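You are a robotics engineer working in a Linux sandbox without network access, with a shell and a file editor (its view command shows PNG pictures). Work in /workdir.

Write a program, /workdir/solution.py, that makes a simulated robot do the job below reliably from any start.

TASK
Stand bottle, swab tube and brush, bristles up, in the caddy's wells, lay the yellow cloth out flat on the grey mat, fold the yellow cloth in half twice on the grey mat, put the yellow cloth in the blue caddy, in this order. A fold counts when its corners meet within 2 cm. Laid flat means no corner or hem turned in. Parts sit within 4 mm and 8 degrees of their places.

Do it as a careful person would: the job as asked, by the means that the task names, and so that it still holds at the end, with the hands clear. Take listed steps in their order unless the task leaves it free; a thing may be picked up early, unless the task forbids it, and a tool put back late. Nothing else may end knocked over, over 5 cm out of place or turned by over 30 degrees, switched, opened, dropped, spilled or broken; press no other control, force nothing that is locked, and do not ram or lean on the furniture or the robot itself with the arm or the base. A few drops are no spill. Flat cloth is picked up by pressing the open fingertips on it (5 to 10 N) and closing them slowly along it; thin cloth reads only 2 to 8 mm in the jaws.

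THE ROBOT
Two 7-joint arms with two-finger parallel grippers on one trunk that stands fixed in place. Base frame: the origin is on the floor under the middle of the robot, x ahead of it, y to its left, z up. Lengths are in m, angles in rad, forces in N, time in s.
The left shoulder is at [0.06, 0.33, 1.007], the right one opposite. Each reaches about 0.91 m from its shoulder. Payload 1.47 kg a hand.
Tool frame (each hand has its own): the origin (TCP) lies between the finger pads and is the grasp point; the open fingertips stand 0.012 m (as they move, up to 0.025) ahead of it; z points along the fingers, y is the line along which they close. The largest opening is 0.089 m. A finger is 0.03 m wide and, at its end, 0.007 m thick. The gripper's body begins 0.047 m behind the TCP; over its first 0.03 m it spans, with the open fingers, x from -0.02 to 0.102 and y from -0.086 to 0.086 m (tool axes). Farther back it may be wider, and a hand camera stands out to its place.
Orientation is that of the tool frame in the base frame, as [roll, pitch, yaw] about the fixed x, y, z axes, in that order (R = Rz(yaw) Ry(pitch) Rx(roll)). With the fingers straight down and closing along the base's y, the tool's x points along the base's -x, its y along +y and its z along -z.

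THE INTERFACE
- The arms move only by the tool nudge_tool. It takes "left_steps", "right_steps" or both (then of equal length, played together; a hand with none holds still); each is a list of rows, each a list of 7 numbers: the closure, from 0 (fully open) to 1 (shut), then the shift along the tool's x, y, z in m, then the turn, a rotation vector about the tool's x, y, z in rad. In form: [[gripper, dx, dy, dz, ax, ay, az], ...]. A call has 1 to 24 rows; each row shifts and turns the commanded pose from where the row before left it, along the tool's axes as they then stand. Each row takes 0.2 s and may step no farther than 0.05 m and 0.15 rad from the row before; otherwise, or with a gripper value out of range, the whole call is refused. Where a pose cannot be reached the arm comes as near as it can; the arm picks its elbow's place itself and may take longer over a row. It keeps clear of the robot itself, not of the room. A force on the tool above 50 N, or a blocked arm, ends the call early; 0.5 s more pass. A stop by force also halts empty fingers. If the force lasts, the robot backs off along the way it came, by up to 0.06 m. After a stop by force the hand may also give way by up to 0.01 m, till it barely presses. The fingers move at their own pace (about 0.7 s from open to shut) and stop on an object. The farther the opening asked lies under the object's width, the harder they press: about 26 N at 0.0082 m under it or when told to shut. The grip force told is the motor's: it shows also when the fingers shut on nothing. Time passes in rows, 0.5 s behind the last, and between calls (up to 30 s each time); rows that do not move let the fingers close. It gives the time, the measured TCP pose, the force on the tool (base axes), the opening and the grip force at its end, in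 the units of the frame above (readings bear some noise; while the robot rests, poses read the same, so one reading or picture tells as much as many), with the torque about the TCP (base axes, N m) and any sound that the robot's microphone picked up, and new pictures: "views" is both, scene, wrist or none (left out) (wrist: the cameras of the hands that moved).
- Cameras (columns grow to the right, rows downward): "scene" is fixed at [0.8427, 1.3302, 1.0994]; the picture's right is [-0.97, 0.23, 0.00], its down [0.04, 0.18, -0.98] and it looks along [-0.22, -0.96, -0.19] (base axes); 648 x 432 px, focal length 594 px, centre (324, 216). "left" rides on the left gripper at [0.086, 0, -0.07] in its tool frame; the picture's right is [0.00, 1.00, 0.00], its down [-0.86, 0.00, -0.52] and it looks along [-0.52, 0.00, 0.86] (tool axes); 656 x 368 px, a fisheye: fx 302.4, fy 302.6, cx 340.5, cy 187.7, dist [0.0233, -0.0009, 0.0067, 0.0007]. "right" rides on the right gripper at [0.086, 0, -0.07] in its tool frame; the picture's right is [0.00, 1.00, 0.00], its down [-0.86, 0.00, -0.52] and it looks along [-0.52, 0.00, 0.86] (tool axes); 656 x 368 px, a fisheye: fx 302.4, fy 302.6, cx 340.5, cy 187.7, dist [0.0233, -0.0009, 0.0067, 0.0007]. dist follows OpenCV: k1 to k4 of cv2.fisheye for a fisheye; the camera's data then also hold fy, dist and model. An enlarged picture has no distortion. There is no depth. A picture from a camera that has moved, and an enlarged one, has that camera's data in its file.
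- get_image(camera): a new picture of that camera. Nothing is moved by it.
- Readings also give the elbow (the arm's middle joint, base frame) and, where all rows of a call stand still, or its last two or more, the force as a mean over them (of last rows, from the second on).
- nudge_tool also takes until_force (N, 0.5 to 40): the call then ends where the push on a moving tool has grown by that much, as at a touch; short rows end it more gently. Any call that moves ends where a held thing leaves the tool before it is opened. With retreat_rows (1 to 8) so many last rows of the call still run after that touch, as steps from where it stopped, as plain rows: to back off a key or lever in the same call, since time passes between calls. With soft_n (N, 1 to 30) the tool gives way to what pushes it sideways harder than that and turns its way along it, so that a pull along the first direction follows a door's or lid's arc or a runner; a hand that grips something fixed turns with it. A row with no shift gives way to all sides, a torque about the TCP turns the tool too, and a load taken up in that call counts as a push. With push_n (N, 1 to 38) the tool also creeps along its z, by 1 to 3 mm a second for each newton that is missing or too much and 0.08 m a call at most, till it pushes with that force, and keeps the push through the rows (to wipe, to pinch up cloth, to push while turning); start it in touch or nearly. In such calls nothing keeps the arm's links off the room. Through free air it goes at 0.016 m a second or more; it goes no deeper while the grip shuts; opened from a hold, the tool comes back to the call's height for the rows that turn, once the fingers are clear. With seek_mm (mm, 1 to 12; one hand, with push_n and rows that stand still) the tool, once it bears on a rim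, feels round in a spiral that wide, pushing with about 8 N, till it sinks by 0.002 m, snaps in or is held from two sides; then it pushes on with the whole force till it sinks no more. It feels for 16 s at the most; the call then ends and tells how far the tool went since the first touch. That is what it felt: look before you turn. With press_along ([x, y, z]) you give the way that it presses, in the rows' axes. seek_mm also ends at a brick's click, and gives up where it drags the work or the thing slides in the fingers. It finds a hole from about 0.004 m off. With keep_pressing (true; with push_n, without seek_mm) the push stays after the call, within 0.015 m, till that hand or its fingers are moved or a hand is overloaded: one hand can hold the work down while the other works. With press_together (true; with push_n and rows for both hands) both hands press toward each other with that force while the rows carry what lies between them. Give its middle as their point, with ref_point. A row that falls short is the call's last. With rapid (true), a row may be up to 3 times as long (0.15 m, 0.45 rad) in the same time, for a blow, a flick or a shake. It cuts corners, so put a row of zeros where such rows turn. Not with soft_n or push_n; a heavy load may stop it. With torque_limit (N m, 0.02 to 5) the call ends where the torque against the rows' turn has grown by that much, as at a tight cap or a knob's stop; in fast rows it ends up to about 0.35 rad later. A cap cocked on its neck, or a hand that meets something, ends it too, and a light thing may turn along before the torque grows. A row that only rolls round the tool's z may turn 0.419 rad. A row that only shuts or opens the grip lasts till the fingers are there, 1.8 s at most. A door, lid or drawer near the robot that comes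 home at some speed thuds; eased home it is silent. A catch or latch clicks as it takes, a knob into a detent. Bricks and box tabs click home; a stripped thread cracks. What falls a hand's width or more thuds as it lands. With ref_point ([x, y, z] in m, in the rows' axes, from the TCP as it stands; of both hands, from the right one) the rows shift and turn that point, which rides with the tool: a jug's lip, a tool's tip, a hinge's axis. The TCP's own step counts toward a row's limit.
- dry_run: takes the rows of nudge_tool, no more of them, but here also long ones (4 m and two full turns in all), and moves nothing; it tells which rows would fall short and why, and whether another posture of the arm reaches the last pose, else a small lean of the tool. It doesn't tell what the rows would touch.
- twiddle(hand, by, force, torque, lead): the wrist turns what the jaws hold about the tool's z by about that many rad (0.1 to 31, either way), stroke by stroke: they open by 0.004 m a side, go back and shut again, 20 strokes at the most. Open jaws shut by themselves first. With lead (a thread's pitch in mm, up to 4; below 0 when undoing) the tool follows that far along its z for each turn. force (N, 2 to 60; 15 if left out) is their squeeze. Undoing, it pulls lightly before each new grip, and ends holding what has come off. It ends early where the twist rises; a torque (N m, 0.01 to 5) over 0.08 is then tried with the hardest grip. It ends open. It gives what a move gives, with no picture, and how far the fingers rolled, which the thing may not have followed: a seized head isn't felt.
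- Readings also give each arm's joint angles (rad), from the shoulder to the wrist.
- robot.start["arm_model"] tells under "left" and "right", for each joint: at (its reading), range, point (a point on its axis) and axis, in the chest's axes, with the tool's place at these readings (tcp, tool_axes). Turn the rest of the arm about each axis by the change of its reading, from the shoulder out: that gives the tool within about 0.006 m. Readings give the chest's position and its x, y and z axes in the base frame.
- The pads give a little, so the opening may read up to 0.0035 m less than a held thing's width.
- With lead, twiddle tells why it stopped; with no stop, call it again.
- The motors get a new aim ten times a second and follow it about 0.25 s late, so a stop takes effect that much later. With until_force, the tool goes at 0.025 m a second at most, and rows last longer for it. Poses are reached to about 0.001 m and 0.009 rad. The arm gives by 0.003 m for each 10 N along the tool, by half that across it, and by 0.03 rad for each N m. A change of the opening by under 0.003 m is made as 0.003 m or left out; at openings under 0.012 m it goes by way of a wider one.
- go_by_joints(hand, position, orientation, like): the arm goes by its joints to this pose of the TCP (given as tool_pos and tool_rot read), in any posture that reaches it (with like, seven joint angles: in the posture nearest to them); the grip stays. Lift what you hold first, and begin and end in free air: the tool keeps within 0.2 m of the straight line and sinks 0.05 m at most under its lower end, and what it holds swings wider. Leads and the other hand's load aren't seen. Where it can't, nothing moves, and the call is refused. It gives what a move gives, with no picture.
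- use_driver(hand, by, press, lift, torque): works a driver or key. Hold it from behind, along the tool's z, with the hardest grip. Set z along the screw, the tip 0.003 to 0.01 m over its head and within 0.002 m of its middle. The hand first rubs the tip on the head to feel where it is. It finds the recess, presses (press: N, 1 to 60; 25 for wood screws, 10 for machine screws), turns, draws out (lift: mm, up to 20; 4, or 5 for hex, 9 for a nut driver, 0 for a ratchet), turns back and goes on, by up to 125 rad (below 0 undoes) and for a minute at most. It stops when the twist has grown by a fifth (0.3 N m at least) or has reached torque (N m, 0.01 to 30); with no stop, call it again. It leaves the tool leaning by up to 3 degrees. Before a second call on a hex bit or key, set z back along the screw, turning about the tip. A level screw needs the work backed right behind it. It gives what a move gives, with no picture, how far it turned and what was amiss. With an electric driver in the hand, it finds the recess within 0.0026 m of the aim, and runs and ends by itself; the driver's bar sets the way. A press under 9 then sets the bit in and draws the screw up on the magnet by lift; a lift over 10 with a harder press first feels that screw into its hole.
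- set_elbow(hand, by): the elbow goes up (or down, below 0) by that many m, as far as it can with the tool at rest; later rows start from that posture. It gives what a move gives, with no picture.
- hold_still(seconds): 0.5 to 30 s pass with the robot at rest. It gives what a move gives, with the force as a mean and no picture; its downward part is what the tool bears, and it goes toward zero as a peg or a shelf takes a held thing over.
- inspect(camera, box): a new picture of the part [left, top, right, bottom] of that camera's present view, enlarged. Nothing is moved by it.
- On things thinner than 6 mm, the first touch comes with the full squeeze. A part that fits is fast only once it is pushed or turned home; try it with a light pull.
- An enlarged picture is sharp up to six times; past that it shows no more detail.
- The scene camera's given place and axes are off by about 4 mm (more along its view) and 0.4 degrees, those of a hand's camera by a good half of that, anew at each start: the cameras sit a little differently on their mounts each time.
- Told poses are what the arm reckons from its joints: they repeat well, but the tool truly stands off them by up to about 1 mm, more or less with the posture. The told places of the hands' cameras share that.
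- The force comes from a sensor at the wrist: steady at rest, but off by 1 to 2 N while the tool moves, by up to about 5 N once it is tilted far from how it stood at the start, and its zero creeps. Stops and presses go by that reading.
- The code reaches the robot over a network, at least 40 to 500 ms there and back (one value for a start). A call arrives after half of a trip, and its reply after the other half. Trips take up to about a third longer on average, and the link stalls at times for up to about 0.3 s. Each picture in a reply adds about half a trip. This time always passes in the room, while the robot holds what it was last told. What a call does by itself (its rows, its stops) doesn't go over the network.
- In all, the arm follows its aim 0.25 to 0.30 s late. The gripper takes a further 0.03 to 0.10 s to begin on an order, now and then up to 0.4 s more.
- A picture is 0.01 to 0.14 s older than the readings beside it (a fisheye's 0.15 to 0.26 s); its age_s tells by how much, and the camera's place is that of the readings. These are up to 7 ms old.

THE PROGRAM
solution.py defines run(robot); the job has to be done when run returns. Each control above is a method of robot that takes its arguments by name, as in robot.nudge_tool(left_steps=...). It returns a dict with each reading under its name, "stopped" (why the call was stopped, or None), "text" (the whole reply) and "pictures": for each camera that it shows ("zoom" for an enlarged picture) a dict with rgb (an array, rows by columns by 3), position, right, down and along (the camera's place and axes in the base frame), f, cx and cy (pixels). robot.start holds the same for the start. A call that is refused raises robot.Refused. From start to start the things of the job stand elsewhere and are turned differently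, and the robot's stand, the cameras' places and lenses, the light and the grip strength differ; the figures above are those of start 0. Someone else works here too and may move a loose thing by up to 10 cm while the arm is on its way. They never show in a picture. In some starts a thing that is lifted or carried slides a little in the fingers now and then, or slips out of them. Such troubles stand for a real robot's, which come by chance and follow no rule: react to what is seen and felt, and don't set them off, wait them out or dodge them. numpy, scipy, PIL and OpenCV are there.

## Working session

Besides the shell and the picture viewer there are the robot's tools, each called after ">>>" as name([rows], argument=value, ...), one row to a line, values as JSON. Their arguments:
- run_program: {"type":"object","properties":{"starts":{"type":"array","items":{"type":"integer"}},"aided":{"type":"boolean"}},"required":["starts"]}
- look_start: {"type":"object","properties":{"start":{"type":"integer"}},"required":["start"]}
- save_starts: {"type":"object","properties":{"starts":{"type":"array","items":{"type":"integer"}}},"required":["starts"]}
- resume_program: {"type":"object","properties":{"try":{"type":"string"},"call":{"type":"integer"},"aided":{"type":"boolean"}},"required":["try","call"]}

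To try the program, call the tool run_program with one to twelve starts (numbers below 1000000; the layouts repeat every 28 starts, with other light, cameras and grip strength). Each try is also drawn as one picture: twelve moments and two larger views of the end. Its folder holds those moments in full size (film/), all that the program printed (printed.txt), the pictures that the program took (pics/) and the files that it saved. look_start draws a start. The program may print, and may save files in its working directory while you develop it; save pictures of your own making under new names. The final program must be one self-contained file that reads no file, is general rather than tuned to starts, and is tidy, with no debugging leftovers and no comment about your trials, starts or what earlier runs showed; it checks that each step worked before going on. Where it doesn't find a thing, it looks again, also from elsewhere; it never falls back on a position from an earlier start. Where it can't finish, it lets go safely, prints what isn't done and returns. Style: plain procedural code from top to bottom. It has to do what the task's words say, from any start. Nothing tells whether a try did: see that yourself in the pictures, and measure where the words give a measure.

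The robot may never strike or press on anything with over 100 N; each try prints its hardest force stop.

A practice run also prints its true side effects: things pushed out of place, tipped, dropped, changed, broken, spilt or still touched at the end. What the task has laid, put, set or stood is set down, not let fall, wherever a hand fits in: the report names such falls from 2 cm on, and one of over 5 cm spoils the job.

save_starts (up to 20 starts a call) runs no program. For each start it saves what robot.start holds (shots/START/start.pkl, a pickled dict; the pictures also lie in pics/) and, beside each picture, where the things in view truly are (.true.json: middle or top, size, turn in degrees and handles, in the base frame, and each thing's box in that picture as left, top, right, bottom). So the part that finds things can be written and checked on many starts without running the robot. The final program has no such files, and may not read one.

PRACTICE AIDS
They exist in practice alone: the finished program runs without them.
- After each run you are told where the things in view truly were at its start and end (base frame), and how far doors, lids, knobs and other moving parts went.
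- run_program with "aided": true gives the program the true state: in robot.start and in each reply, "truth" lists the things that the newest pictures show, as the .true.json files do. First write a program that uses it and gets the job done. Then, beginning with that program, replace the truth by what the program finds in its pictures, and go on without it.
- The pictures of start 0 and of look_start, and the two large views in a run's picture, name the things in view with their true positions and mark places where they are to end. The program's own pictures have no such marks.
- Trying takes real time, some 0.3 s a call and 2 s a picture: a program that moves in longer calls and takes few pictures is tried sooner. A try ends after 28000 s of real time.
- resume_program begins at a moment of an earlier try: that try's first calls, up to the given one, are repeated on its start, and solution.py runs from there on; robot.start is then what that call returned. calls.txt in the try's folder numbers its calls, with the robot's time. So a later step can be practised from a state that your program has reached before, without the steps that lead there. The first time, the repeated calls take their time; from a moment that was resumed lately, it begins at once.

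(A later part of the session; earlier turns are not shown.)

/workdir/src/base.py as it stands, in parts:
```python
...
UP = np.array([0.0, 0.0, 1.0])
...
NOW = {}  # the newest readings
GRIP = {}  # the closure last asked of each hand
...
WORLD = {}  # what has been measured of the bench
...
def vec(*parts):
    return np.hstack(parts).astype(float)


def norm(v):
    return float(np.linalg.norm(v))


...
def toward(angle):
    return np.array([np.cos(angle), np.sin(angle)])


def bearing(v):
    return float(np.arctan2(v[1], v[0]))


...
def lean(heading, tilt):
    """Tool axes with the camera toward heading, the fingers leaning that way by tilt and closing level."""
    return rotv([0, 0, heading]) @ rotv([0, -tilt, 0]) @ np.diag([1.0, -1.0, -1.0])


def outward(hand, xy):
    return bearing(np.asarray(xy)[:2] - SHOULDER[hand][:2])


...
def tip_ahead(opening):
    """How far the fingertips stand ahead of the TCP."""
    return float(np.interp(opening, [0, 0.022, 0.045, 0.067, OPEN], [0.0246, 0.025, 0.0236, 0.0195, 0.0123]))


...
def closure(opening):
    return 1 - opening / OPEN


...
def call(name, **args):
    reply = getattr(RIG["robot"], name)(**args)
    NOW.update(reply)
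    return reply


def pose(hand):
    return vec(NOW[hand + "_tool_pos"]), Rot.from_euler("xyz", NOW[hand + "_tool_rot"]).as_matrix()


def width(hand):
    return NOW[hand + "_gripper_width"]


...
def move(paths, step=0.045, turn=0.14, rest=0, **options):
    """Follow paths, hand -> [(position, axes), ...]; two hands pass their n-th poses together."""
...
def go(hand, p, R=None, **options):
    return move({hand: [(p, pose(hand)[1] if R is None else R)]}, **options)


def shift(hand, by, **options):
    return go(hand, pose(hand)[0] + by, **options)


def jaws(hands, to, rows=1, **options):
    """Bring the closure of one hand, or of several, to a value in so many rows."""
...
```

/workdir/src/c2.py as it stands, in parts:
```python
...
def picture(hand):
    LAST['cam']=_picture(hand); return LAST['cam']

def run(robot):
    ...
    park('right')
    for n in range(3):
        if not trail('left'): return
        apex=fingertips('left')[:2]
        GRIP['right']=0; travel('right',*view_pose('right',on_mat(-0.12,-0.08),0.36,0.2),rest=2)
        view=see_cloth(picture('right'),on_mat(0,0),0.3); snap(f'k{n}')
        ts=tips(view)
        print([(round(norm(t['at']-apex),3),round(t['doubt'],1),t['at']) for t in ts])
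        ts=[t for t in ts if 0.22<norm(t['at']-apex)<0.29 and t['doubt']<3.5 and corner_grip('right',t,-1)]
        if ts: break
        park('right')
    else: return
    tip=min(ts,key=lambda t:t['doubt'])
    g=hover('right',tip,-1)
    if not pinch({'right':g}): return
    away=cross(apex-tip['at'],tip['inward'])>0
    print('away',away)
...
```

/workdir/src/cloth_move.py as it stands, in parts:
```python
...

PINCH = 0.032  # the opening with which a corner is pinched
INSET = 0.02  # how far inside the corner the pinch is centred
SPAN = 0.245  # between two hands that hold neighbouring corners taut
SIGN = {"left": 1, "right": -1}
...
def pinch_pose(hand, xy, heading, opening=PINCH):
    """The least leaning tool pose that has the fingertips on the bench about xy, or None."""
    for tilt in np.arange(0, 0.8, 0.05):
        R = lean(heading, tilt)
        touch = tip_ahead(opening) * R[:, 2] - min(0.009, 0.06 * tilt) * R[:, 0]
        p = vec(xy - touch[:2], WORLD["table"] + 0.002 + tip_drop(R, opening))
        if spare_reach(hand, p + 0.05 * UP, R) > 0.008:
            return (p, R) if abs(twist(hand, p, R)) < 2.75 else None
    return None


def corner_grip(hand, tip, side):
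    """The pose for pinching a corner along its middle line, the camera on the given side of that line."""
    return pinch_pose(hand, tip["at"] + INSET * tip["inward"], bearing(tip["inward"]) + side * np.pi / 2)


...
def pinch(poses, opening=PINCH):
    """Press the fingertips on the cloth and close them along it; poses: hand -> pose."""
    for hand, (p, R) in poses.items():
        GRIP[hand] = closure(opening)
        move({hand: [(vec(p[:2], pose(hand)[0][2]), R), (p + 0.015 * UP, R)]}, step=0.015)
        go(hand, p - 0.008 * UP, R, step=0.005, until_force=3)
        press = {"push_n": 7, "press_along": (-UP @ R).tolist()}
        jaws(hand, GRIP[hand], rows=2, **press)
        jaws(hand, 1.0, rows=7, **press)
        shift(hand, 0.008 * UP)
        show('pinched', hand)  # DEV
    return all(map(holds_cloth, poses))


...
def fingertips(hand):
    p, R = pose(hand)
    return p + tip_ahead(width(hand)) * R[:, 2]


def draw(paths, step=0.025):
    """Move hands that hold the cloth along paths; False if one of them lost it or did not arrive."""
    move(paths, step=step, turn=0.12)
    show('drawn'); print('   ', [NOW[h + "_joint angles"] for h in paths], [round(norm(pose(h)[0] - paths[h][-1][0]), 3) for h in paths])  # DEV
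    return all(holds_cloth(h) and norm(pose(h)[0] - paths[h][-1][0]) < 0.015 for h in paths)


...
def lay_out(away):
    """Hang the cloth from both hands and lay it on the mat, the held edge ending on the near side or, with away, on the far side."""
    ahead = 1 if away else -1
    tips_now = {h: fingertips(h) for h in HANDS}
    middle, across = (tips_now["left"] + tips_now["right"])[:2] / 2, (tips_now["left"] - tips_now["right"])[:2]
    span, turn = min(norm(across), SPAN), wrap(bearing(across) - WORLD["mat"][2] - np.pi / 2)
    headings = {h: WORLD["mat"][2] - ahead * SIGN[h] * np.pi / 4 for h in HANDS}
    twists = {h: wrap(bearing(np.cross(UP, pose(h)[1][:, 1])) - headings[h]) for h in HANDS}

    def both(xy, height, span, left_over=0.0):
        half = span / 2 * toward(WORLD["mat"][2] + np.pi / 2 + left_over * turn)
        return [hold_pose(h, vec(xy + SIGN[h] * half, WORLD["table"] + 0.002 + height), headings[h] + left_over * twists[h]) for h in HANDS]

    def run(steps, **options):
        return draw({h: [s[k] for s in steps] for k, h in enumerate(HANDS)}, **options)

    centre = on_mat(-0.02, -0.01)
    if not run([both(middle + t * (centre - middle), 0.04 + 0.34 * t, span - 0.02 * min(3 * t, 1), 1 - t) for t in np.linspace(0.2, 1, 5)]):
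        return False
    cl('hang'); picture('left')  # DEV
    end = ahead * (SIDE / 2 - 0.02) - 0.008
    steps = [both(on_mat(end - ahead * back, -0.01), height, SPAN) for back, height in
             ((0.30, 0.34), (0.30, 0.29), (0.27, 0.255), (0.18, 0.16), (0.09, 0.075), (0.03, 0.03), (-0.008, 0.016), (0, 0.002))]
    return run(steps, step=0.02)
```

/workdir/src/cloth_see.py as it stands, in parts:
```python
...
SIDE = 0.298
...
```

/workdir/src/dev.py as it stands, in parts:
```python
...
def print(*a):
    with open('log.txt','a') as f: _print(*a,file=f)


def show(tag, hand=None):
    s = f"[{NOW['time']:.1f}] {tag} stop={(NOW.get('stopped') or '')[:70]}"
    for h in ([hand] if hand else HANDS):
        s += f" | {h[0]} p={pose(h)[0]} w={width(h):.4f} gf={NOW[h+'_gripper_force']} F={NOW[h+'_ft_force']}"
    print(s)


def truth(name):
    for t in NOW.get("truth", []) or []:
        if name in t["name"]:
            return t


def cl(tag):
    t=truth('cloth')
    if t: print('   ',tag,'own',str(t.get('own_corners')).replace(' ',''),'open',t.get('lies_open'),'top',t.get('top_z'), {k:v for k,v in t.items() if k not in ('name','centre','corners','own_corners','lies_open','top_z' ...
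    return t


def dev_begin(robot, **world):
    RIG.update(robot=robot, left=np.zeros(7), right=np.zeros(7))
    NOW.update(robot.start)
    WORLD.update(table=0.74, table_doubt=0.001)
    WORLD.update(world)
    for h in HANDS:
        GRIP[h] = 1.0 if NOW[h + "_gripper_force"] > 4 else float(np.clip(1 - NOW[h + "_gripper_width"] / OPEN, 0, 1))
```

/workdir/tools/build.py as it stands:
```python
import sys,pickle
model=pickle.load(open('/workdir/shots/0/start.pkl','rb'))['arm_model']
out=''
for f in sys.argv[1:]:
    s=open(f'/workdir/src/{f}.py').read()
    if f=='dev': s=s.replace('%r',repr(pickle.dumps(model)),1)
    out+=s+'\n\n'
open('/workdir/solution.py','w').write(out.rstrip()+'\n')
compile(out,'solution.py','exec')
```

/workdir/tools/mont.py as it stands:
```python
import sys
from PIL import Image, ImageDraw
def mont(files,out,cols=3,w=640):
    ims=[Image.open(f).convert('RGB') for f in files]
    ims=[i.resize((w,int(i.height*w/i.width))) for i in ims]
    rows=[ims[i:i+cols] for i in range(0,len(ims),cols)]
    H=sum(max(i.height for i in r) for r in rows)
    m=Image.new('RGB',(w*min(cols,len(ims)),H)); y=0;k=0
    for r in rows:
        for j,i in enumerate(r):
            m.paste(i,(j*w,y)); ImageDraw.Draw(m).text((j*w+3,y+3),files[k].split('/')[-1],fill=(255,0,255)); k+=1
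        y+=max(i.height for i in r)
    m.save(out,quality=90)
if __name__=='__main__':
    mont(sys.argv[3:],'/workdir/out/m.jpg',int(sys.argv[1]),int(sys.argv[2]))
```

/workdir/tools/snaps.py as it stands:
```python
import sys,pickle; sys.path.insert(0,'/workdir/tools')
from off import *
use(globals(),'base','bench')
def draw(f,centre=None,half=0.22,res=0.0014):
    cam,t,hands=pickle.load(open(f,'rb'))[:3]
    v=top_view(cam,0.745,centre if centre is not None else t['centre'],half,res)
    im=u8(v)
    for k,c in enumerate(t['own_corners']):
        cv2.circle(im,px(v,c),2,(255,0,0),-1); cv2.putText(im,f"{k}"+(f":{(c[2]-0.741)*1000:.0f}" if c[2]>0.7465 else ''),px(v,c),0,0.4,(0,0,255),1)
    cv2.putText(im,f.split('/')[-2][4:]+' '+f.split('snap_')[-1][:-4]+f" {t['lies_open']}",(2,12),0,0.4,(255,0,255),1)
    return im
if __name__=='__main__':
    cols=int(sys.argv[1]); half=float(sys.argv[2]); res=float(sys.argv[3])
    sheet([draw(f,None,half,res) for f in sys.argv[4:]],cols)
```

View /workdir/out/t.jpg

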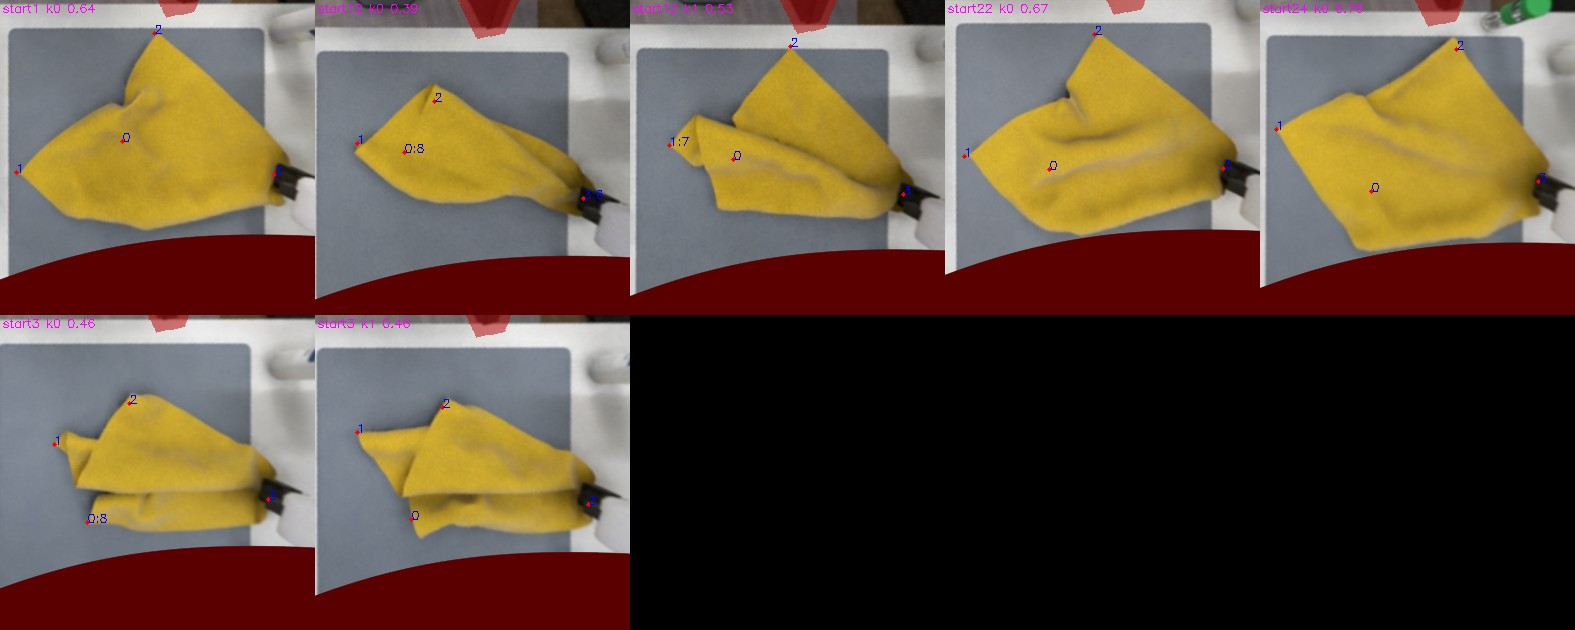

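```bash
cd /workdir; for s in 1 12 22 24; do echo == $s; tail -5 runs/023_start$s/log.txt | grep -v "park\|^\[("| cut -c1-300; done; python3 tools/mont.py 4 430 $(for s in 1 12 22 3; do ls runs/023_start$s/film/* | tail -2; done)
```

```text
== 1
    [[0.091, 0.915, -0.119, 1.225, 0.11, 1.0, -0.264]] [0.001]
    k0 own [[0.69,0.115,0.743],[0.733,-0.033,0.746],[0.538,0.16,0.743],[0.735,0.327,0.745]] open 0.64 top 0.775 
hover right [0.5372 0.1643] [0.9912 0.1322] [(array([0.5392, 0.1604]), array([0.9893, 0.1457]), np.float64(3.0))] [0.817, 1.033, -0.065, 0.904, 0.056, 1.203, 2.201]
[65.0] pinched stop= | r p=[0.5588 0.1631 0.7712] w=0.0000 gf=8.1 F=[-0.2, -0.5, -0.1]
== 12
    [[0.145, 0.935, -0.096, 1.189, 0.098, 1.025, -0.187]] [0.001]
    k1 own [[0.686,0.039,0.743],[0.667,-0.051,0.748],[0.529,0.119,0.743],[0.735,0.277,0.746]] open 0.53 top 0.783 
hover right [0.5305 0.1199] [0.9996 0.0276] [(array([0.5325, 0.1195]), array([0.9998, 0.0221]), np.float64(1.4))] [0.752, 0.84, -0.014, 1.243, 0.01, 1.058, 2.283]
[75.1] pinched stop= | r p=[0.5521 0.12   0.7706] w=0.0000 gf=23.1 F=[-0.3, 0.0, 0.5]
== 22
    [[0.14, 0.939, -0.089, 1.178, 0.086, 1.031, -0.173]] [0.002]
    k0 own [[0.734,0.038,0.744],[0.715,-0.082,0.744],[0.545,0.101,0.743],[0.732,0.281,0.742]] open 0.67 top 0.774 
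hover right [0.5426 0.1066] [0.9842 0.1768] [(array([0.5476, 0.102 ]), array([0.9867, 0.1623]), np.float64(2.1))] [0.728, 0.852, -0.016, 1.22, 0.017, 1.073, 2.096]
[59.6] pinched stop= | r p=[0.5669 0.1053 0.7703] w=0.0000 gf=22.3 F=[-0.3, 0.3, 0.2]
== 24
hover right [0.5308 0.1663] [ 0.9843 -0.1766] [(array([0.5327, 0.1648]), array([ 0.9811, -0.1937]), np.float64(2.5))] [0.939, 1.004, -0.295, 0.981, 0.269, 1.189, 2.423]
[57.9] pinched stop= | r p=[0.5523 0.1618 0.7706] w=0.0013 gf=28.3 F=[-0.6, 0.7, 0.2]
away False
[61.8] drawn stop=stopped in row 15 (right hand): the held thing left the tool; the comm | l p=[0.7038 0.2077 1.0375] w=0.0023 gf=4.9 F=[0.4, -0.1, 0.2] | r p=[0.6398 0.0245 1.0361] w=0.0000 gf=22.9 F=[0.0, 0.1, 0.2]
    [[0.304, 0.665, -0.223, 0.927, 0.143, 1.501, 0.585], [0.684, 0.651, -0.239, 0.988, 0.152, 1.349, 1.581]] [0.119, 0.13]
```

View /workdir/out/m.jpg

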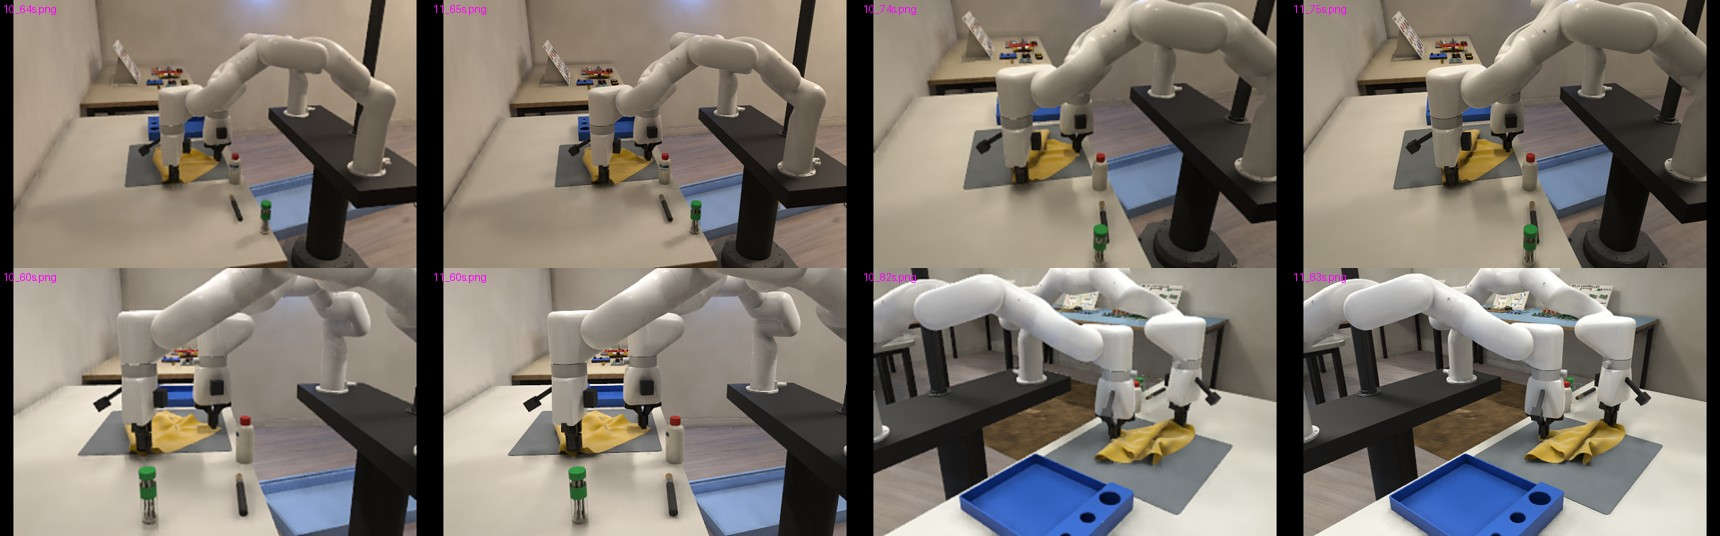

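```bash
cd /workdir; tail -12 runs/023_start22/calls.txt; cat > src/c3.py <<'E'
LAST={}
def trial(hand,k,ins,op,push,rows,tag=''):
    picture(hand); c=np.array(truth('cloth')['own_corners']); 
    inward=toward(0.17)
    xy=c[k,:2]+ins*inward
    p,R=pinch_pose(hand,xy,bearing(inward)-np.pi/2,op)
    GRIP[hand]=closure(op)
    move({hand:[(p+0.02*UP,R)]},step=0.015,rest=2)
    go(hand, p - 0.008 * UP, R, step=0.005, until_force=3); z0=pose(hand)[0][2]
    press = {"push_n": push}
    jaws(hand, GRIP[hand], rows=2, **press); z1=pose(hand)[0][2]; f1=NOW[hand+'_ft_force']
    jaws(hand, 1.0, rows=rows, **press); z2=pose(hand)[0][2]; w=width(hand); f2=NOW[hand+'_ft_force']
    picture(hand)
    shift(hand, 0.02 * UP); picture(hand)
    print(ins,op,push,rows,'z',z0,z1,z2,'F',f1,f2,'w',w,width(hand),'corner',c[k],np.array(truth('cloth')['own_corners'])[k])
    if width(hand)>0.0005:
        shift(hand,-0.012*UP); jaws(hand,closure(0.04),rows=3); shift(hand,0.03*UP)
    else: jaws(hand,closure(0.04))
def run(robot):
    dev_begin(robot, edge=0.495); GRIP['left']=1.0
    WORLD['mat']=vec(0.71,0.08,0)
    for a in [(0.02,0.032,7,14),(0.02,0.032,10,7),(0.02,0.032,4,7),(0.028,0.032,7,7),(0.028,0.044,7,10),(0.035,0.049,7,10),(0.045,0.07,7,14)]:
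        trial('right',2,*a)
E
python3 tools/build.py base bench cloth_see cloth_move dev c3
```

```text
14 38.3 s nudge_tool
15 42.8 s nudge_tool
16 46.3 s nudge_tool
17 46.5 s get_image
18 49.0 s go_by_joints
19 50.6 s nudge_tool
20 50.7 s get_image
21 52.4 s nudge_tool
22 54.1 s nudge_tool
23 55.2 s nudge_tool
24 58.7 s nudge_tool
25 59.6 s nudge_tool
```

>>> resume_program(try="runs/023_start22", call=20, aided=true)

```text
start 22: the program ran to its end; ended at 157 s after 77 calls; force stops 0; side effects: kit cloth is still touched; picture: runs/024_start22/film.png
truly, at the start (base frame, m): flux cleaner bottle middle [0.509, 0.312, 0.79], turned 45.0 degrees; swab tube middle [0.691, 0.524, 0.784], turned 52.0 degrees; flux brush middle [0.538, 0.463, 0.747], turned 176.0 degrees; yellow cloth middle [0.779, 0.403, 0.757], its own corners [[0.805, 0.424, 0.741], [0.87, 0.33, 0.741], [0.835, 0.332, 0.75], [0.646, 0.465, 0.741]], 33% lying open; grey mat top [0.71, 0.08, 0.742], turned -90.0 degrees; blue caddy top [0.647, -0.24, 0.744], turned -90.0 degrees
truly, at the end (base frame, m): flux cleaner bottle middle [0.509, 0.312, 0.79], turned 45.0 degrees; swab tube middle [0.691, 0.524, 0.784], turned 52.0 degrees; flux brush middle [0.538, 0.463, 0.747], turned 176.0 degrees; yellow cloth middle [0.693, 0.114, 0.748], its own corners [[0.732, 0.037, 0.745], [0.693, -0.081, 0.745], [0.555, 0.128, 0.743], [0.732, 0.282, 0.741]], 69% lying open; grey mat top [0.71, 0.08, 0.742], turned -90.0 degrees; blue caddy top [0.647, -0.24, 0.744], turned -90.0 degrees; blue caddy middle [0.675, -0.24, 0.76], turned -90.0 degrees
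```

```bash
cd /workdir; cat runs/024*/log.txt; python3 tools/mont.py 6 290 $(ls runs/024*/pics/*right.png | tail -21)
```

```text
0.02 0.032 7 14 z 0.7685 0.7682 0.7681 F [-1.3, -0.1, 5.5] [-0.7, -0.4, 7.8] w 0.0012 0.0008 corner [0.545 0.101 0.743] [0.551 0.108 0.751]
0.02 0.032 10 7 z 0.7684 0.768 0.768 F [-1.8, -1.5, 9.4] [-0.3, 0.0, 9.7] w 0.0019 0.0019 corner [0.538 0.104 0.743] [0.549 0.114 0.743]
0.02 0.032 4 7 z 0.7684 0.7682 0.7682 F [-0.3, -0.9, 4.3] [0.7, -0.1, 3.8] w 0.0016 0.0016 corner [0.546 0.107 0.746] [0.552 0.106 0.756]
0.028 0.032 7 7 z 0.7686 0.7683 0.7682 F [-1.5, -1.1, 5.9] [-1.8, -0.6, 7.5] w 0.0019 0.0019 corner [0.534 0.11  0.743] [0.54  0.101 0.745]
0.028 0.044 7 10 z 0.7672 0.767 0.7681 F [-1.8, -1.0, 6.1] [0.9, 1.5, 6.8] w 0.0053 0.0048 corner [0.524 0.115 0.742] [0.553 0.123 0.745]
0.035 0.049 7 10 z 0.7668 0.7664 0.7683 F [-1.8, -1.2, 5.6] [0.7, 1.8, 5.4] w 0.0072 0.0067 corner [0.555 0.127 0.743] [0.55  0.128 0.743]
0.045 0.07 7 14 z 0.7624 0.762 0.7681 F [-0.8, -0.4, 5.9] [0.9, 1.3, 7.5] w 0.004 0.0036 corner [0.53  0.121 0.743] [0.564 0.128 0.743]
```

View /workdir/out/m.jpg

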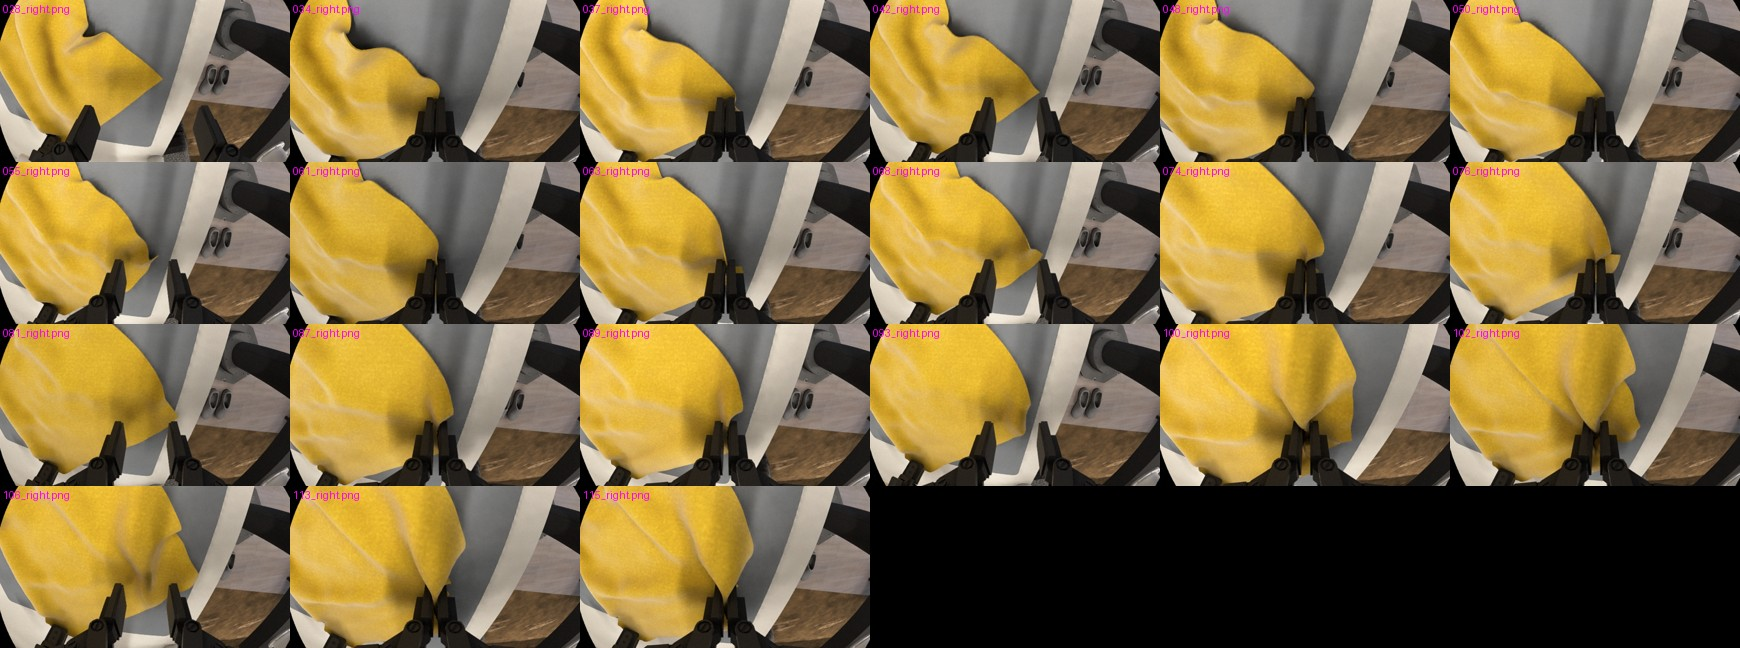

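```bash
cd /workdir; python3 - <<'E'
s=open('src/cloth_move.py').read()
s=s.replace("PINCH = 0.032","PINCH = 0.048").replace("INSET = 0.02 ","INSET = 0.031 ").replace("SPAN = 0.245","SPAN = 0.22").replace("rows=7, **press","rows=11, **press")
s=s.replace("""    cl('hang'); picture('left')  # DEV
""","""    picture('left'); cl('hang')  # DEV
    for sp in np.arange(0.20, 0.27, 0.006):  # DEV
        run([both(centre, 0.38, sp)]); call('hold_still', seconds=0.5); f=NOW['right_ft_force'][1]-NOW['left_ft_force'][1]  # DEV
        print('span', round(sp,3), round(norm(fingertips('left')-fingertips('right')),4), round(f,2))  # DEV
        if sp<0.201: f0=f  # DEV
        if f-f0>2.5: break  # DEV
    SPAN=sp-0.008  # DEV
    picture('scene'); cl('taut')  # DEV
""").replace("    ahead = 1 if away else -1\n","    global SPAN  # DEV\n    ahead = 1 if away else -1\n").replace("(SIDE / 2 - 0.02) - 0.008","(SIDE / 2 - 0.03) - 0.008")
s=s.replace("    show('drawn'); print(","    if step<0.021 or NOW['stopped']: show('drawn'); print(")
open('src/cloth_move.py','w').write(s)
s=open('src/c2.py').read()
s=s.replace("0.22<norm(t['at']-apex)<0.29","0.20<norm(t['at']-apex)<0.275")
open('src/c2.py','w').write(s)
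E
python3 tools/build.py base bench cloth_see cloth_move dev c2
```

```text
(no output)
```

>>> run_program(starts=[1,3,9,12,22,24], aided=true)

```text
start 1: the program crashed; ended at 80 s after 41 calls; force stops 0; side effects: kit cloth is still touched; picture: runs/025_start1/film.png
truly, at the start (base frame, m): flux cleaner bottle middle [0.534, 0.335, 0.79], turned 116.0 degrees; swab tube middle [0.517, 0.615, 0.784], turned 92.0 degrees; flux brush middle [0.568, 0.497, 0.747], turned 179.0 degrees; yellow cloth middle [0.766, 0.458, 0.759], its own corners [[0.808, 0.498, 0.741], [0.788, 0.351, 0.741], [0.794, 0.365, 0.743], [0.644, 0.544, 0.741]], 33% lying open; grey mat top [0.71, 0.13, 0.742], turned -90.0 degrees; blue caddy top [0.647, -0.19, 0.744], turned -90.0 degrees; blue caddy middle [0.675, -0.19, 0.76], turned -90.0 degrees
truly, at the end (base frame, m): flux cleaner bottle middle [0.534, 0.335, 0.79], turned 116.0 degrees; swab tube middle [0.517, 0.615, 0.784], turned 92.0 degrees; flux brush middle [0.568, 0.497, 0.747], turned 179.0 degrees; yellow cloth middle [0.678, 0.102, 1.054], its own corners [[0.67, -0.017, 1.116], [0.664, -0.07, 0.969], [0.677, 0.209, 0.896], [0.695, 0.242, 1.112]], 16% lying open; grey mat top [0.71, 0.13, 0.742], turned -90.0 degrees; blue caddy top [0.647, -0.19, 0.744], turned -90.0 degrees; blue caddy middle [0.675, -0.19, 0.76], turned -90.0 degrees
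Traceback (most recent call last):
  File "solution.py", line 794, in run
    if not lay_out(away): return
           ~~~~~~~^^^^^^
  File "solution.py", line 715, in lay_out
    picture('scene'); cl('taut')  # DEV
    ~~~~~~~^^^^^^^^^
  File "solution.py", line 765, in picture
    LAST['cam']=_picture(hand); return LAST['cam']
                ~~~~~~~~^^^^^^
  File "solution.py", line 231, in picture
    cam = dict(call("get_image", camera=hand)["pictures"][hand], tool=pose(hand), opening=width(hand))
                                                                      ~~~~^^^^^^
  File "solution.py", line 101, in pose
    return vec(NOW[hand + "_tool_pos"]), Rot.from_euler("xyz", NOW[hand + "_tool_rot"]).as_matrix()
               ~~~^^^^^^^^^^^^^^^^^^^^
KeyError: 'scene_tool_pos'

start 3: the program crashed; ended at 71 s after 32 calls; force stops 0; side effects: kit cloth is still touched; picture: runs/025_start3/film.png
truly, at the start (base frame, m): flux cleaner bottle middle [0.563, 0.304, 0.79], turned -87.0 degrees; swab tube middle [0.536, 0.381, 0.784], turned -85.0 degrees; flux brush middle [0.551, 0.483, 0.747], turned 177.0 degrees; yellow cloth middle [0.779, 0.399, 0.758], its own corners [[0.813, 0.425, 0.741], [0.849, 0.359, 0.76], [0.834, 0.333, 0.768], [0.655, 0.467, 0.741]], 29% lying open; grey mat top [0.71, 0.08, 0.742], turned -90.0 degrees; blue caddy top [0.647, -0.24, 0.744], turned -90.0 degrees; blue caddy middle [0.675, -0.24, 0.76], turned -90.0 degrees
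truly, at the end (base frame, m): flux cleaner bottle middle [0.563, 0.304, 0.79], turned -87.0 degrees; swab tube middle [0.536, 0.381, 0.784], turned -85.0 degrees; flux brush middle [0.551, 0.483, 0.747], turned 177.0 degrees; yellow cloth middle [0.706, 0.078, 1.025], its own corners [[0.684, 0.21, 0.886], [0.716, -0.064, 0.889], [0.69, -0.032, 1.121], [0.699, 0.183, 1.105]], 18% lying open; grey mat top [0.71, 0.08, 0.742], turned -90.0 degrees; blue caddy top [0.647, -0.24, 0.744], turned -90.0 degrees; blue caddy middle [0.675, -0.24, 0.76], turned -90.0 degrees
Traceback (most recent call last):
  File "solution.py", line 794, in run
    if not lay_out(away): return
           ~~~~~~~^^^^^^
  File "solution.py", line 715, in lay_out
    picture('scene'); cl('taut')  # DEV
    ~~~~~~~^^^^^^^^^
  File "solution.py", line 765, in picture
    LAST['cam']=_picture(hand); return LAST['cam']
                ~~~~~~~~^^^^^^
  File "solution.py", line 231, in picture
    cam = dict(call("get_image", camera=hand)["pictures"][hand], tool=pose(hand), opening=width(hand))
                                                                      ~~~~^^^^^^
  File "solution.py", line 101, in pose
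    return vec(NOW[hand + "_tool_pos"]), Rot.from_euler("xyz", NOW[hand + "_tool_rot"]).as_matrix()
               ~~~^^^^^^^^^^^^^^^^^^^^
KeyError: 'scene_tool_pos'

start 9: the program ran to its end; ended at 89 s after 30 calls; force stops 0; side effects: kit cloth is still touched; picture: runs/025_start9/film.png
truly, at the start (base frame, m): flux cleaner bottle middle [0.569, 0.391, 0.79], turned -27.0 degrees; swab tube middle [0.647, 0.572, 0.784], turned 139.0 degrees; flux brush middle [0.547, 0.562, 0.747], turned 166.0 degrees; yellow cloth middle [0.757, 0.437, 0.757], its own corners [[0.787, 0.457, 0.741], [0.84, 0.391, 0.741], [0.821, 0.367, 0.744], [0.612, 0.475, 0.741]], 32% lying open; grey mat top [0.71, 0.13, 0.742], turned -90.0 degrees; blue caddy top [0.647, -0.19, 0.744], turned -90.0 degrees
truly, at the end (base frame, m): flux cleaner bottle middle [0.569, 0.391, 0.79], turned -27.0 degrees; swab tube middle [0.647, 0.572, 0.784], turned 139.0 degrees; flux brush middle [0.547, 0.562, 0.747], turned 166.0 degrees; yellow cloth middle [0.722, 0.184, 0.753], its own corners [[0.708, 0.151, 0.748], [0.695, 0.001, 0.749], [0.591, 0.151, 0.743], [0.737, 0.326, 0.744]], 54% lying open; grey mat top [0.71, 0.13, 0.742], turned -90.0 degrees; blue caddy top [0.647, -0.19, 0.744], turned -90.0 degrees; blue caddy middle [0.675, -0.19, 0.76], turned -90.0 degrees

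start 12: the program ran to its end; ended at 80 s after 30 calls; force stops 0; side effects: kit cloth is still touched; picture: runs/025_start12/film.png
truly, at the start (base frame, m): flux cleaner bottle middle [0.53, 0.317, 0.79], turned 17.0 degrees; swab tube middle [0.594, 0.556, 0.784], turned 33.0 degrees; flux brush middle [0.556, 0.453, 0.747], turned 169.0 degrees; yellow cloth middle [0.773, 0.393, 0.757], its own corners [[0.794, 0.423, 0.741], [0.851, 0.365, 0.741], [0.825, 0.318, 0.752], [0.646, 0.465, 0.741]], 31% lying open; grey mat top [0.71, 0.08, 0.742], turned -90.0 degrees; blue caddy top [0.647, -0.24, 0.744], turned -90.0 degrees
truly, at the end (base frame, m): flux cleaner bottle middle [0.53, 0.317, 0.79], turned 17.0 degrees; swab tube middle [0.594, 0.556, 0.784], turned 33.0 degrees; flux brush middle [0.556, 0.453, 0.747], turned 169.0 degrees; yellow cloth middle [0.729, 0.142, 0.752], its own corners [[0.707, 0.123, 0.743], [0.688, -0.044, 0.747], [0.651, 0.086, 0.743], [0.731, 0.279, 0.746]], 50% lying open; grey mat top [0.71, 0.08, 0.742], turned -90.0 degrees; blue caddy top [0.647, -0.24, 0.744], turned -90.0 degrees; blue caddy middle [0.675, -0.24, 0.76], turned -90.0 degrees

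start 22: the program crashed; ended at 85 s after 38 calls; force stops 0; side effects: kit cloth is still touched; picture: runs/025_start22/film.png
truly, at the start (base frame, m): flux cleaner bottle middle [0.509, 0.312, 0.79], turned 45.0 degrees; swab tube middle [0.691, 0.524, 0.784], turned 52.0 degrees; flux brush middle [0.538, 0.463, 0.747], turned 176.0 degrees; yellow cloth middle [0.779, 0.403, 0.757], its own corners [[0.805, 0.424, 0.741], [0.87, 0.33, 0.741], [0.835, 0.332, 0.75], [0.646, 0.465, 0.741]], 33% lying open; grey mat top [0.71, 0.08, 0.742], turned -90.0 degrees; blue caddy top [0.647, -0.24, 0.744], turned -90.0 degrees
truly, at the end (base frame, m): flux cleaner bottle middle [0.509, 0.312, 0.79], turned 45.0 degrees; swab tube middle [0.691, 0.524, 0.784], turned 52.0 degrees; flux brush middle [0.538, 0.463, 0.747], turned 176.0 degrees; yellow cloth middle [0.701, 0.09, 1.021], its own corners [[0.682, 0.246, 0.901], [0.7, -0.037, 0.867], [0.691, -0.042, 1.119], [0.684, 0.187, 1.105]], 18% lying open; grey mat top [0.71, 0.08, 0.742], turned -90.0 degrees; blue caddy top [0.647, -0.24, 0.744], turned -90.0 degrees; blue caddy middle [0.675, -0.24, 0.76], turned -90.0 degrees
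Traceback (most recent call last):
  File "solution.py", line 794, in run
    if not lay_out(away): return
           ~~~~~~~^^^^^^
  File "solution.py", line 715, in lay_out
    picture('scene'); cl('taut')  # DEV
    ~~~~~~~^^^^^^^^^
  File "solution.py", line 765, in picture
    LAST['cam']=_picture(hand); return LAST['cam']
                ~~~~~~~~^^^^^^
  File "solution.py", line 231, in picture
    cam = dict(call("get_image", camera=hand)["pictures"][hand], tool=pose(hand), opening=width(hand))
                                                                      ~~~~^^^^^^
  File "solution.py", line 101, in pose
    return vec(NOW[hand + "_tool_pos"]), Rot.from_euler("xyz", NOW[hand + "_tool_rot"]).as_matrix()
               ~~~^^^^^^^^^^^^^^^^^^^^
KeyError: 'scene_tool_pos'

start 24: the program crashed; ended at 74 s after 32 calls; force stops 0; side effects: kit cloth is still touched; picture: runs/025_start24/film.png
truly, at the start (base frame, m): flux cleaner bottle middle [0.565, 0.314, 0.79], turned -106.0 degrees; swab tube middle [0.511, 0.212, 0.784], turned -12.0 degrees; flux brush middle [0.533, 0.47, 0.747], turned -174.0 degrees; yellow cloth middle [0.753, 0.368, 0.757], its own corners [[0.784, 0.403, 0.742], [0.826, 0.334, 0.758], [0.806, 0.304, 0.763], [0.622, 0.431, 0.741]], 32% lying open; grey mat top [0.71, 0.08, 0.742], turned -90.0 degrees; blue caddy top [0.647, -0.24, 0.744], turned -90.0 degrees
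truly, at the end (base frame, m): flux cleaner bottle middle [0.565, 0.314, 0.79], turned -106.0 degrees; swab tube middle [0.511, 0.212, 0.784], turned -12.0 degrees; flux brush middle [0.533, 0.47, 0.747], turned -174.0 degrees; yellow cloth middle [0.704, 0.086, 1.028], its own corners [[0.714, 0.24, 0.904], [0.706, -0.047, 0.879], [0.691, -0.033, 1.12], [0.687, 0.181, 1.105]], 18% lying open; grey mat top [0.71, 0.08, 0.742], turned -90.0 degrees; blue caddy top [0.647, -0.24, 0.744], turned -90.0 degrees; blue caddy middle [0.675, -0.24, 0.76], turned -90.0 degrees
Traceback (most recent call last):
  File "solution.py", line 794, in run
    if not lay_out(away): return
           ~~~~~~~^^^^^^
  File "solution.py", line 715, in lay_out
    picture('scene'); cl('taut')  # DEV
    ~~~~~~~^^^^^^^^^
  File "solution.py", line 765, in picture
    LAST['cam']=_picture(hand); return LAST['cam']
                ~~~~~~~~^^^^^^
  File "solution.py", line 231, in picture
    cam = dict(call("get_image", camera=hand)["pictures"][hand], tool=pose(hand), opening=width(hand))
                                                                      ~~~~^^^^^^
  File "solution.py", line 101, in pose
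    return vec(NOW[hand + "_tool_pos"]), Rot.from_euler("xyz", NOW[hand + "_tool_rot"]).as_matrix()
               ~~~^^^^^^^^^^^^^^^^^^^^
KeyError: 'scene_tool_pos'
```

```bash
cd /workdir; python3 tools/snaps.py 6 0.22 0.0016 $(ls runs/025_*/snap_k*.pkl; ls runs/025_*/snap_z.pkl); for s in 1 3 9 12 22 24; do echo == $s; grep "pinched\|span\|drawn\|laid\| z own" runs/025_start$s/log.txt | cut -c1-160 | tail -9; done
```

```text
== 1
[31.0] pinched stop= | l p=[0.6641 0.5189 0.7688] w=0.0029 gf=12.5 F=[0.1, 0.1, 0.3]
[62.2] pinched stop= | r p=[0.7748 0.1124 0.774 ] w=0.0038 gf=27.7 F=[0.3, 0.9, 1.9]
span 0.2 0.2009 0.5
span 0.206 0.2058 0.5
span 0.212 0.2117 0.4
span 0.218 0.2174 0.9
span 0.224 0.2243 2.0
span 0.23 0.2304 3.0
span 0.236 0.2344 5.4
== 3
[22.3] pinched stop= | l p=[0.6783 0.444  0.7681] w=0.0023 gf=28.0 F=[0.3, -0.1, 0.2]
[60.6] pinched stop= | r p=[0.5772 0.1433 0.7699] w=0.0027 gf=4.7 F=[0.8, 0.6, 0.4]
span 0.2 0.1994 1.4
span 0.206 0.2029 5.5
== 9
[27.7] pinched stop= | l p=[0.6385 0.4593 0.7684] w=0.0029 gf=7.0 F=[0.0, 0.2, -0.2]
== 12
[22.0] pinched stop= | l p=[0.6657 0.4374 0.7692] w=0.0024 gf=27.7 F=[0.3, 0.1, 0.0]
== 22
[28.7] pinched stop= | l p=[0.6709 0.4442 0.7694] w=0.0029 gf=4.1 F=[0.2, 0.0, 0.2]
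[68.4] pinched stop= | r p=[0.5821 0.1262 0.7694] w=0.0029 gf=5.9 F=[0.2, 0.4, 0.2]
span 0.2 0.2007 0.4
span 0.206 0.2053 0.5
span 0.212 0.2118 0.5
span 0.218 0.2175 2.9
span 0.224 0.2212 5.9
== 24
[26.5] pinched stop= | l p=[0.6514 0.4112 0.768 ] w=0.0040 gf=3.9 F=[0.3, -0.1, 0.2]
[63.5] pinched stop= | r p=[0.5845 0.1367 0.7692] w=0.0026 gf=4.4 F=[0.9, 0.7, 0.2]
span 0.2 0.1988 1.0
span 0.206 0.2057 4.9ls: cannot access 'runs/025_*/snap_z.pkl': No such file or directory
```

View /workdir/out/t.jpg

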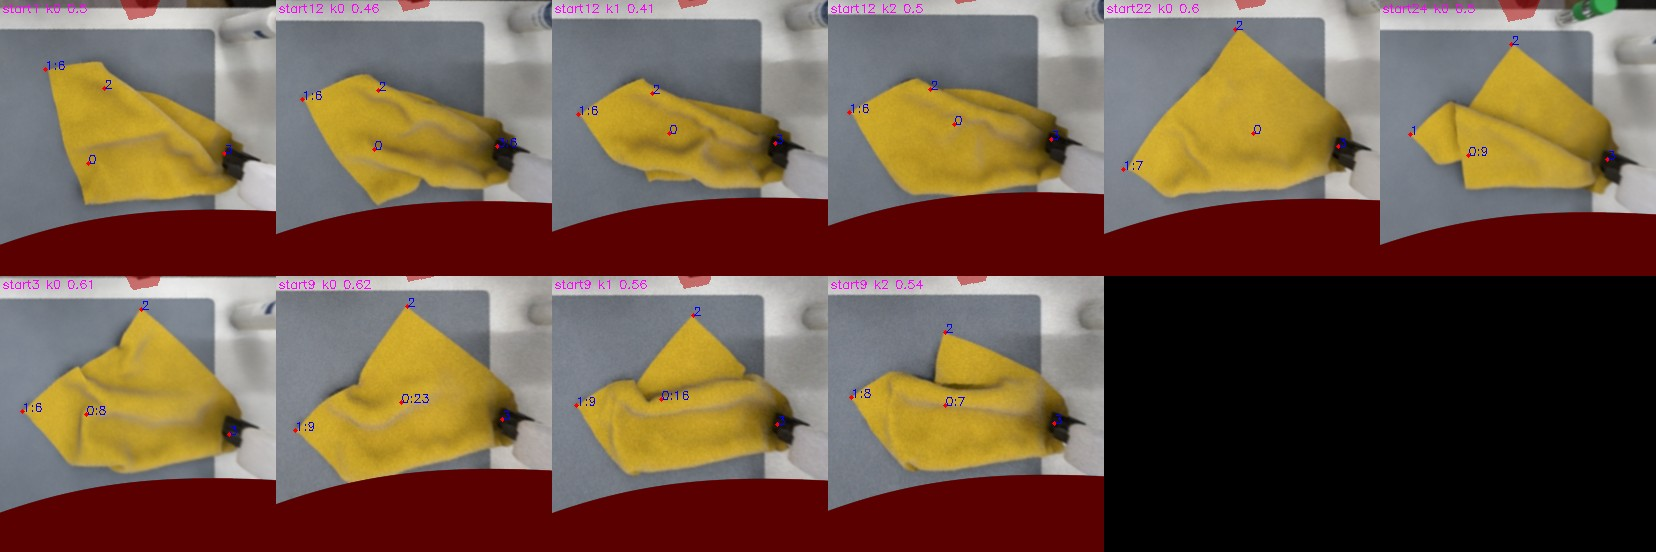

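```bash
cd /workdir; python3 - <<'E'
import re
s=open('src/cloth_move.py').read()
a=s.index("    for sp in np.arange(0.20"); b=s.index("    end = ahead")
s=s[:a]+s[b:]
s=s.replace("    global SPAN  # DEV\n","")
s=s.replace("span, turn = min(norm(across), SPAN),","span, turn = norm(across) - 0.002,")
s=s.replace("span - 0.02 * min(3 * t, 1)","span - 0.01 * np.sin(np.pi * t)")
s=s.replace("(SIDE / 2 - 0.03) - 0.008","(SIDE / 2 - 0.039) - 0.01")
s=s.replace("""height, SPAN) for back, height in
             ((0.30, 0.34), (0.30, 0.29), (0.27, 0.255), (0.18, 0.16), (0.09, 0.075), (0.03, 0.03), (-0.008, 0.016), (0, 0.002))]""",
"""height, span - slack) for back, height, slack in
             ((0.27, 0.31, 0), (0.27, 0.255, 0), (0.23, 0.215, 0), (0.15, 0.135, 0), (0.07, 0.065, 0), (-0.008, 0.022, 0), (0, 0.002, 0.012))]""")
s=s.replace("""    for tilt in np.arange(0, 0.8, 0.05):
        R = lean(heading, tilt)
        touch = tip_ahead(opening) * R[:, 2] - min(0.009, 0.06 * tilt) * R[:, 0]""","""    for tilt in np.arange(0, 0.8, 0.05) * np.sign(np.cos(heading - outward(hand, xy))):
        R = lean(heading, tilt)
        touch = tip_ahead(opening) * R[:, 2] - np.clip(0.06 * tilt, -0.009, 0.009) * R[:, 0]""")
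open('src/cloth_move.py','w').write(s)
s=open('src/c2.py').read()
s=s.replace("""if 0.20<norm(t['at']-apex)<0.275 and t['doubt']<3.5 and corner_grip('right',t,-1)]""","""if 0.17<norm(t['at']-apex)<0.29 and corner_grip('right',t,-1)]""")
open('src/c2.py','w').write(s)
E
python3 tools/build.py base bench cloth_see cloth_move dev c2
```

```text
(no output)
```

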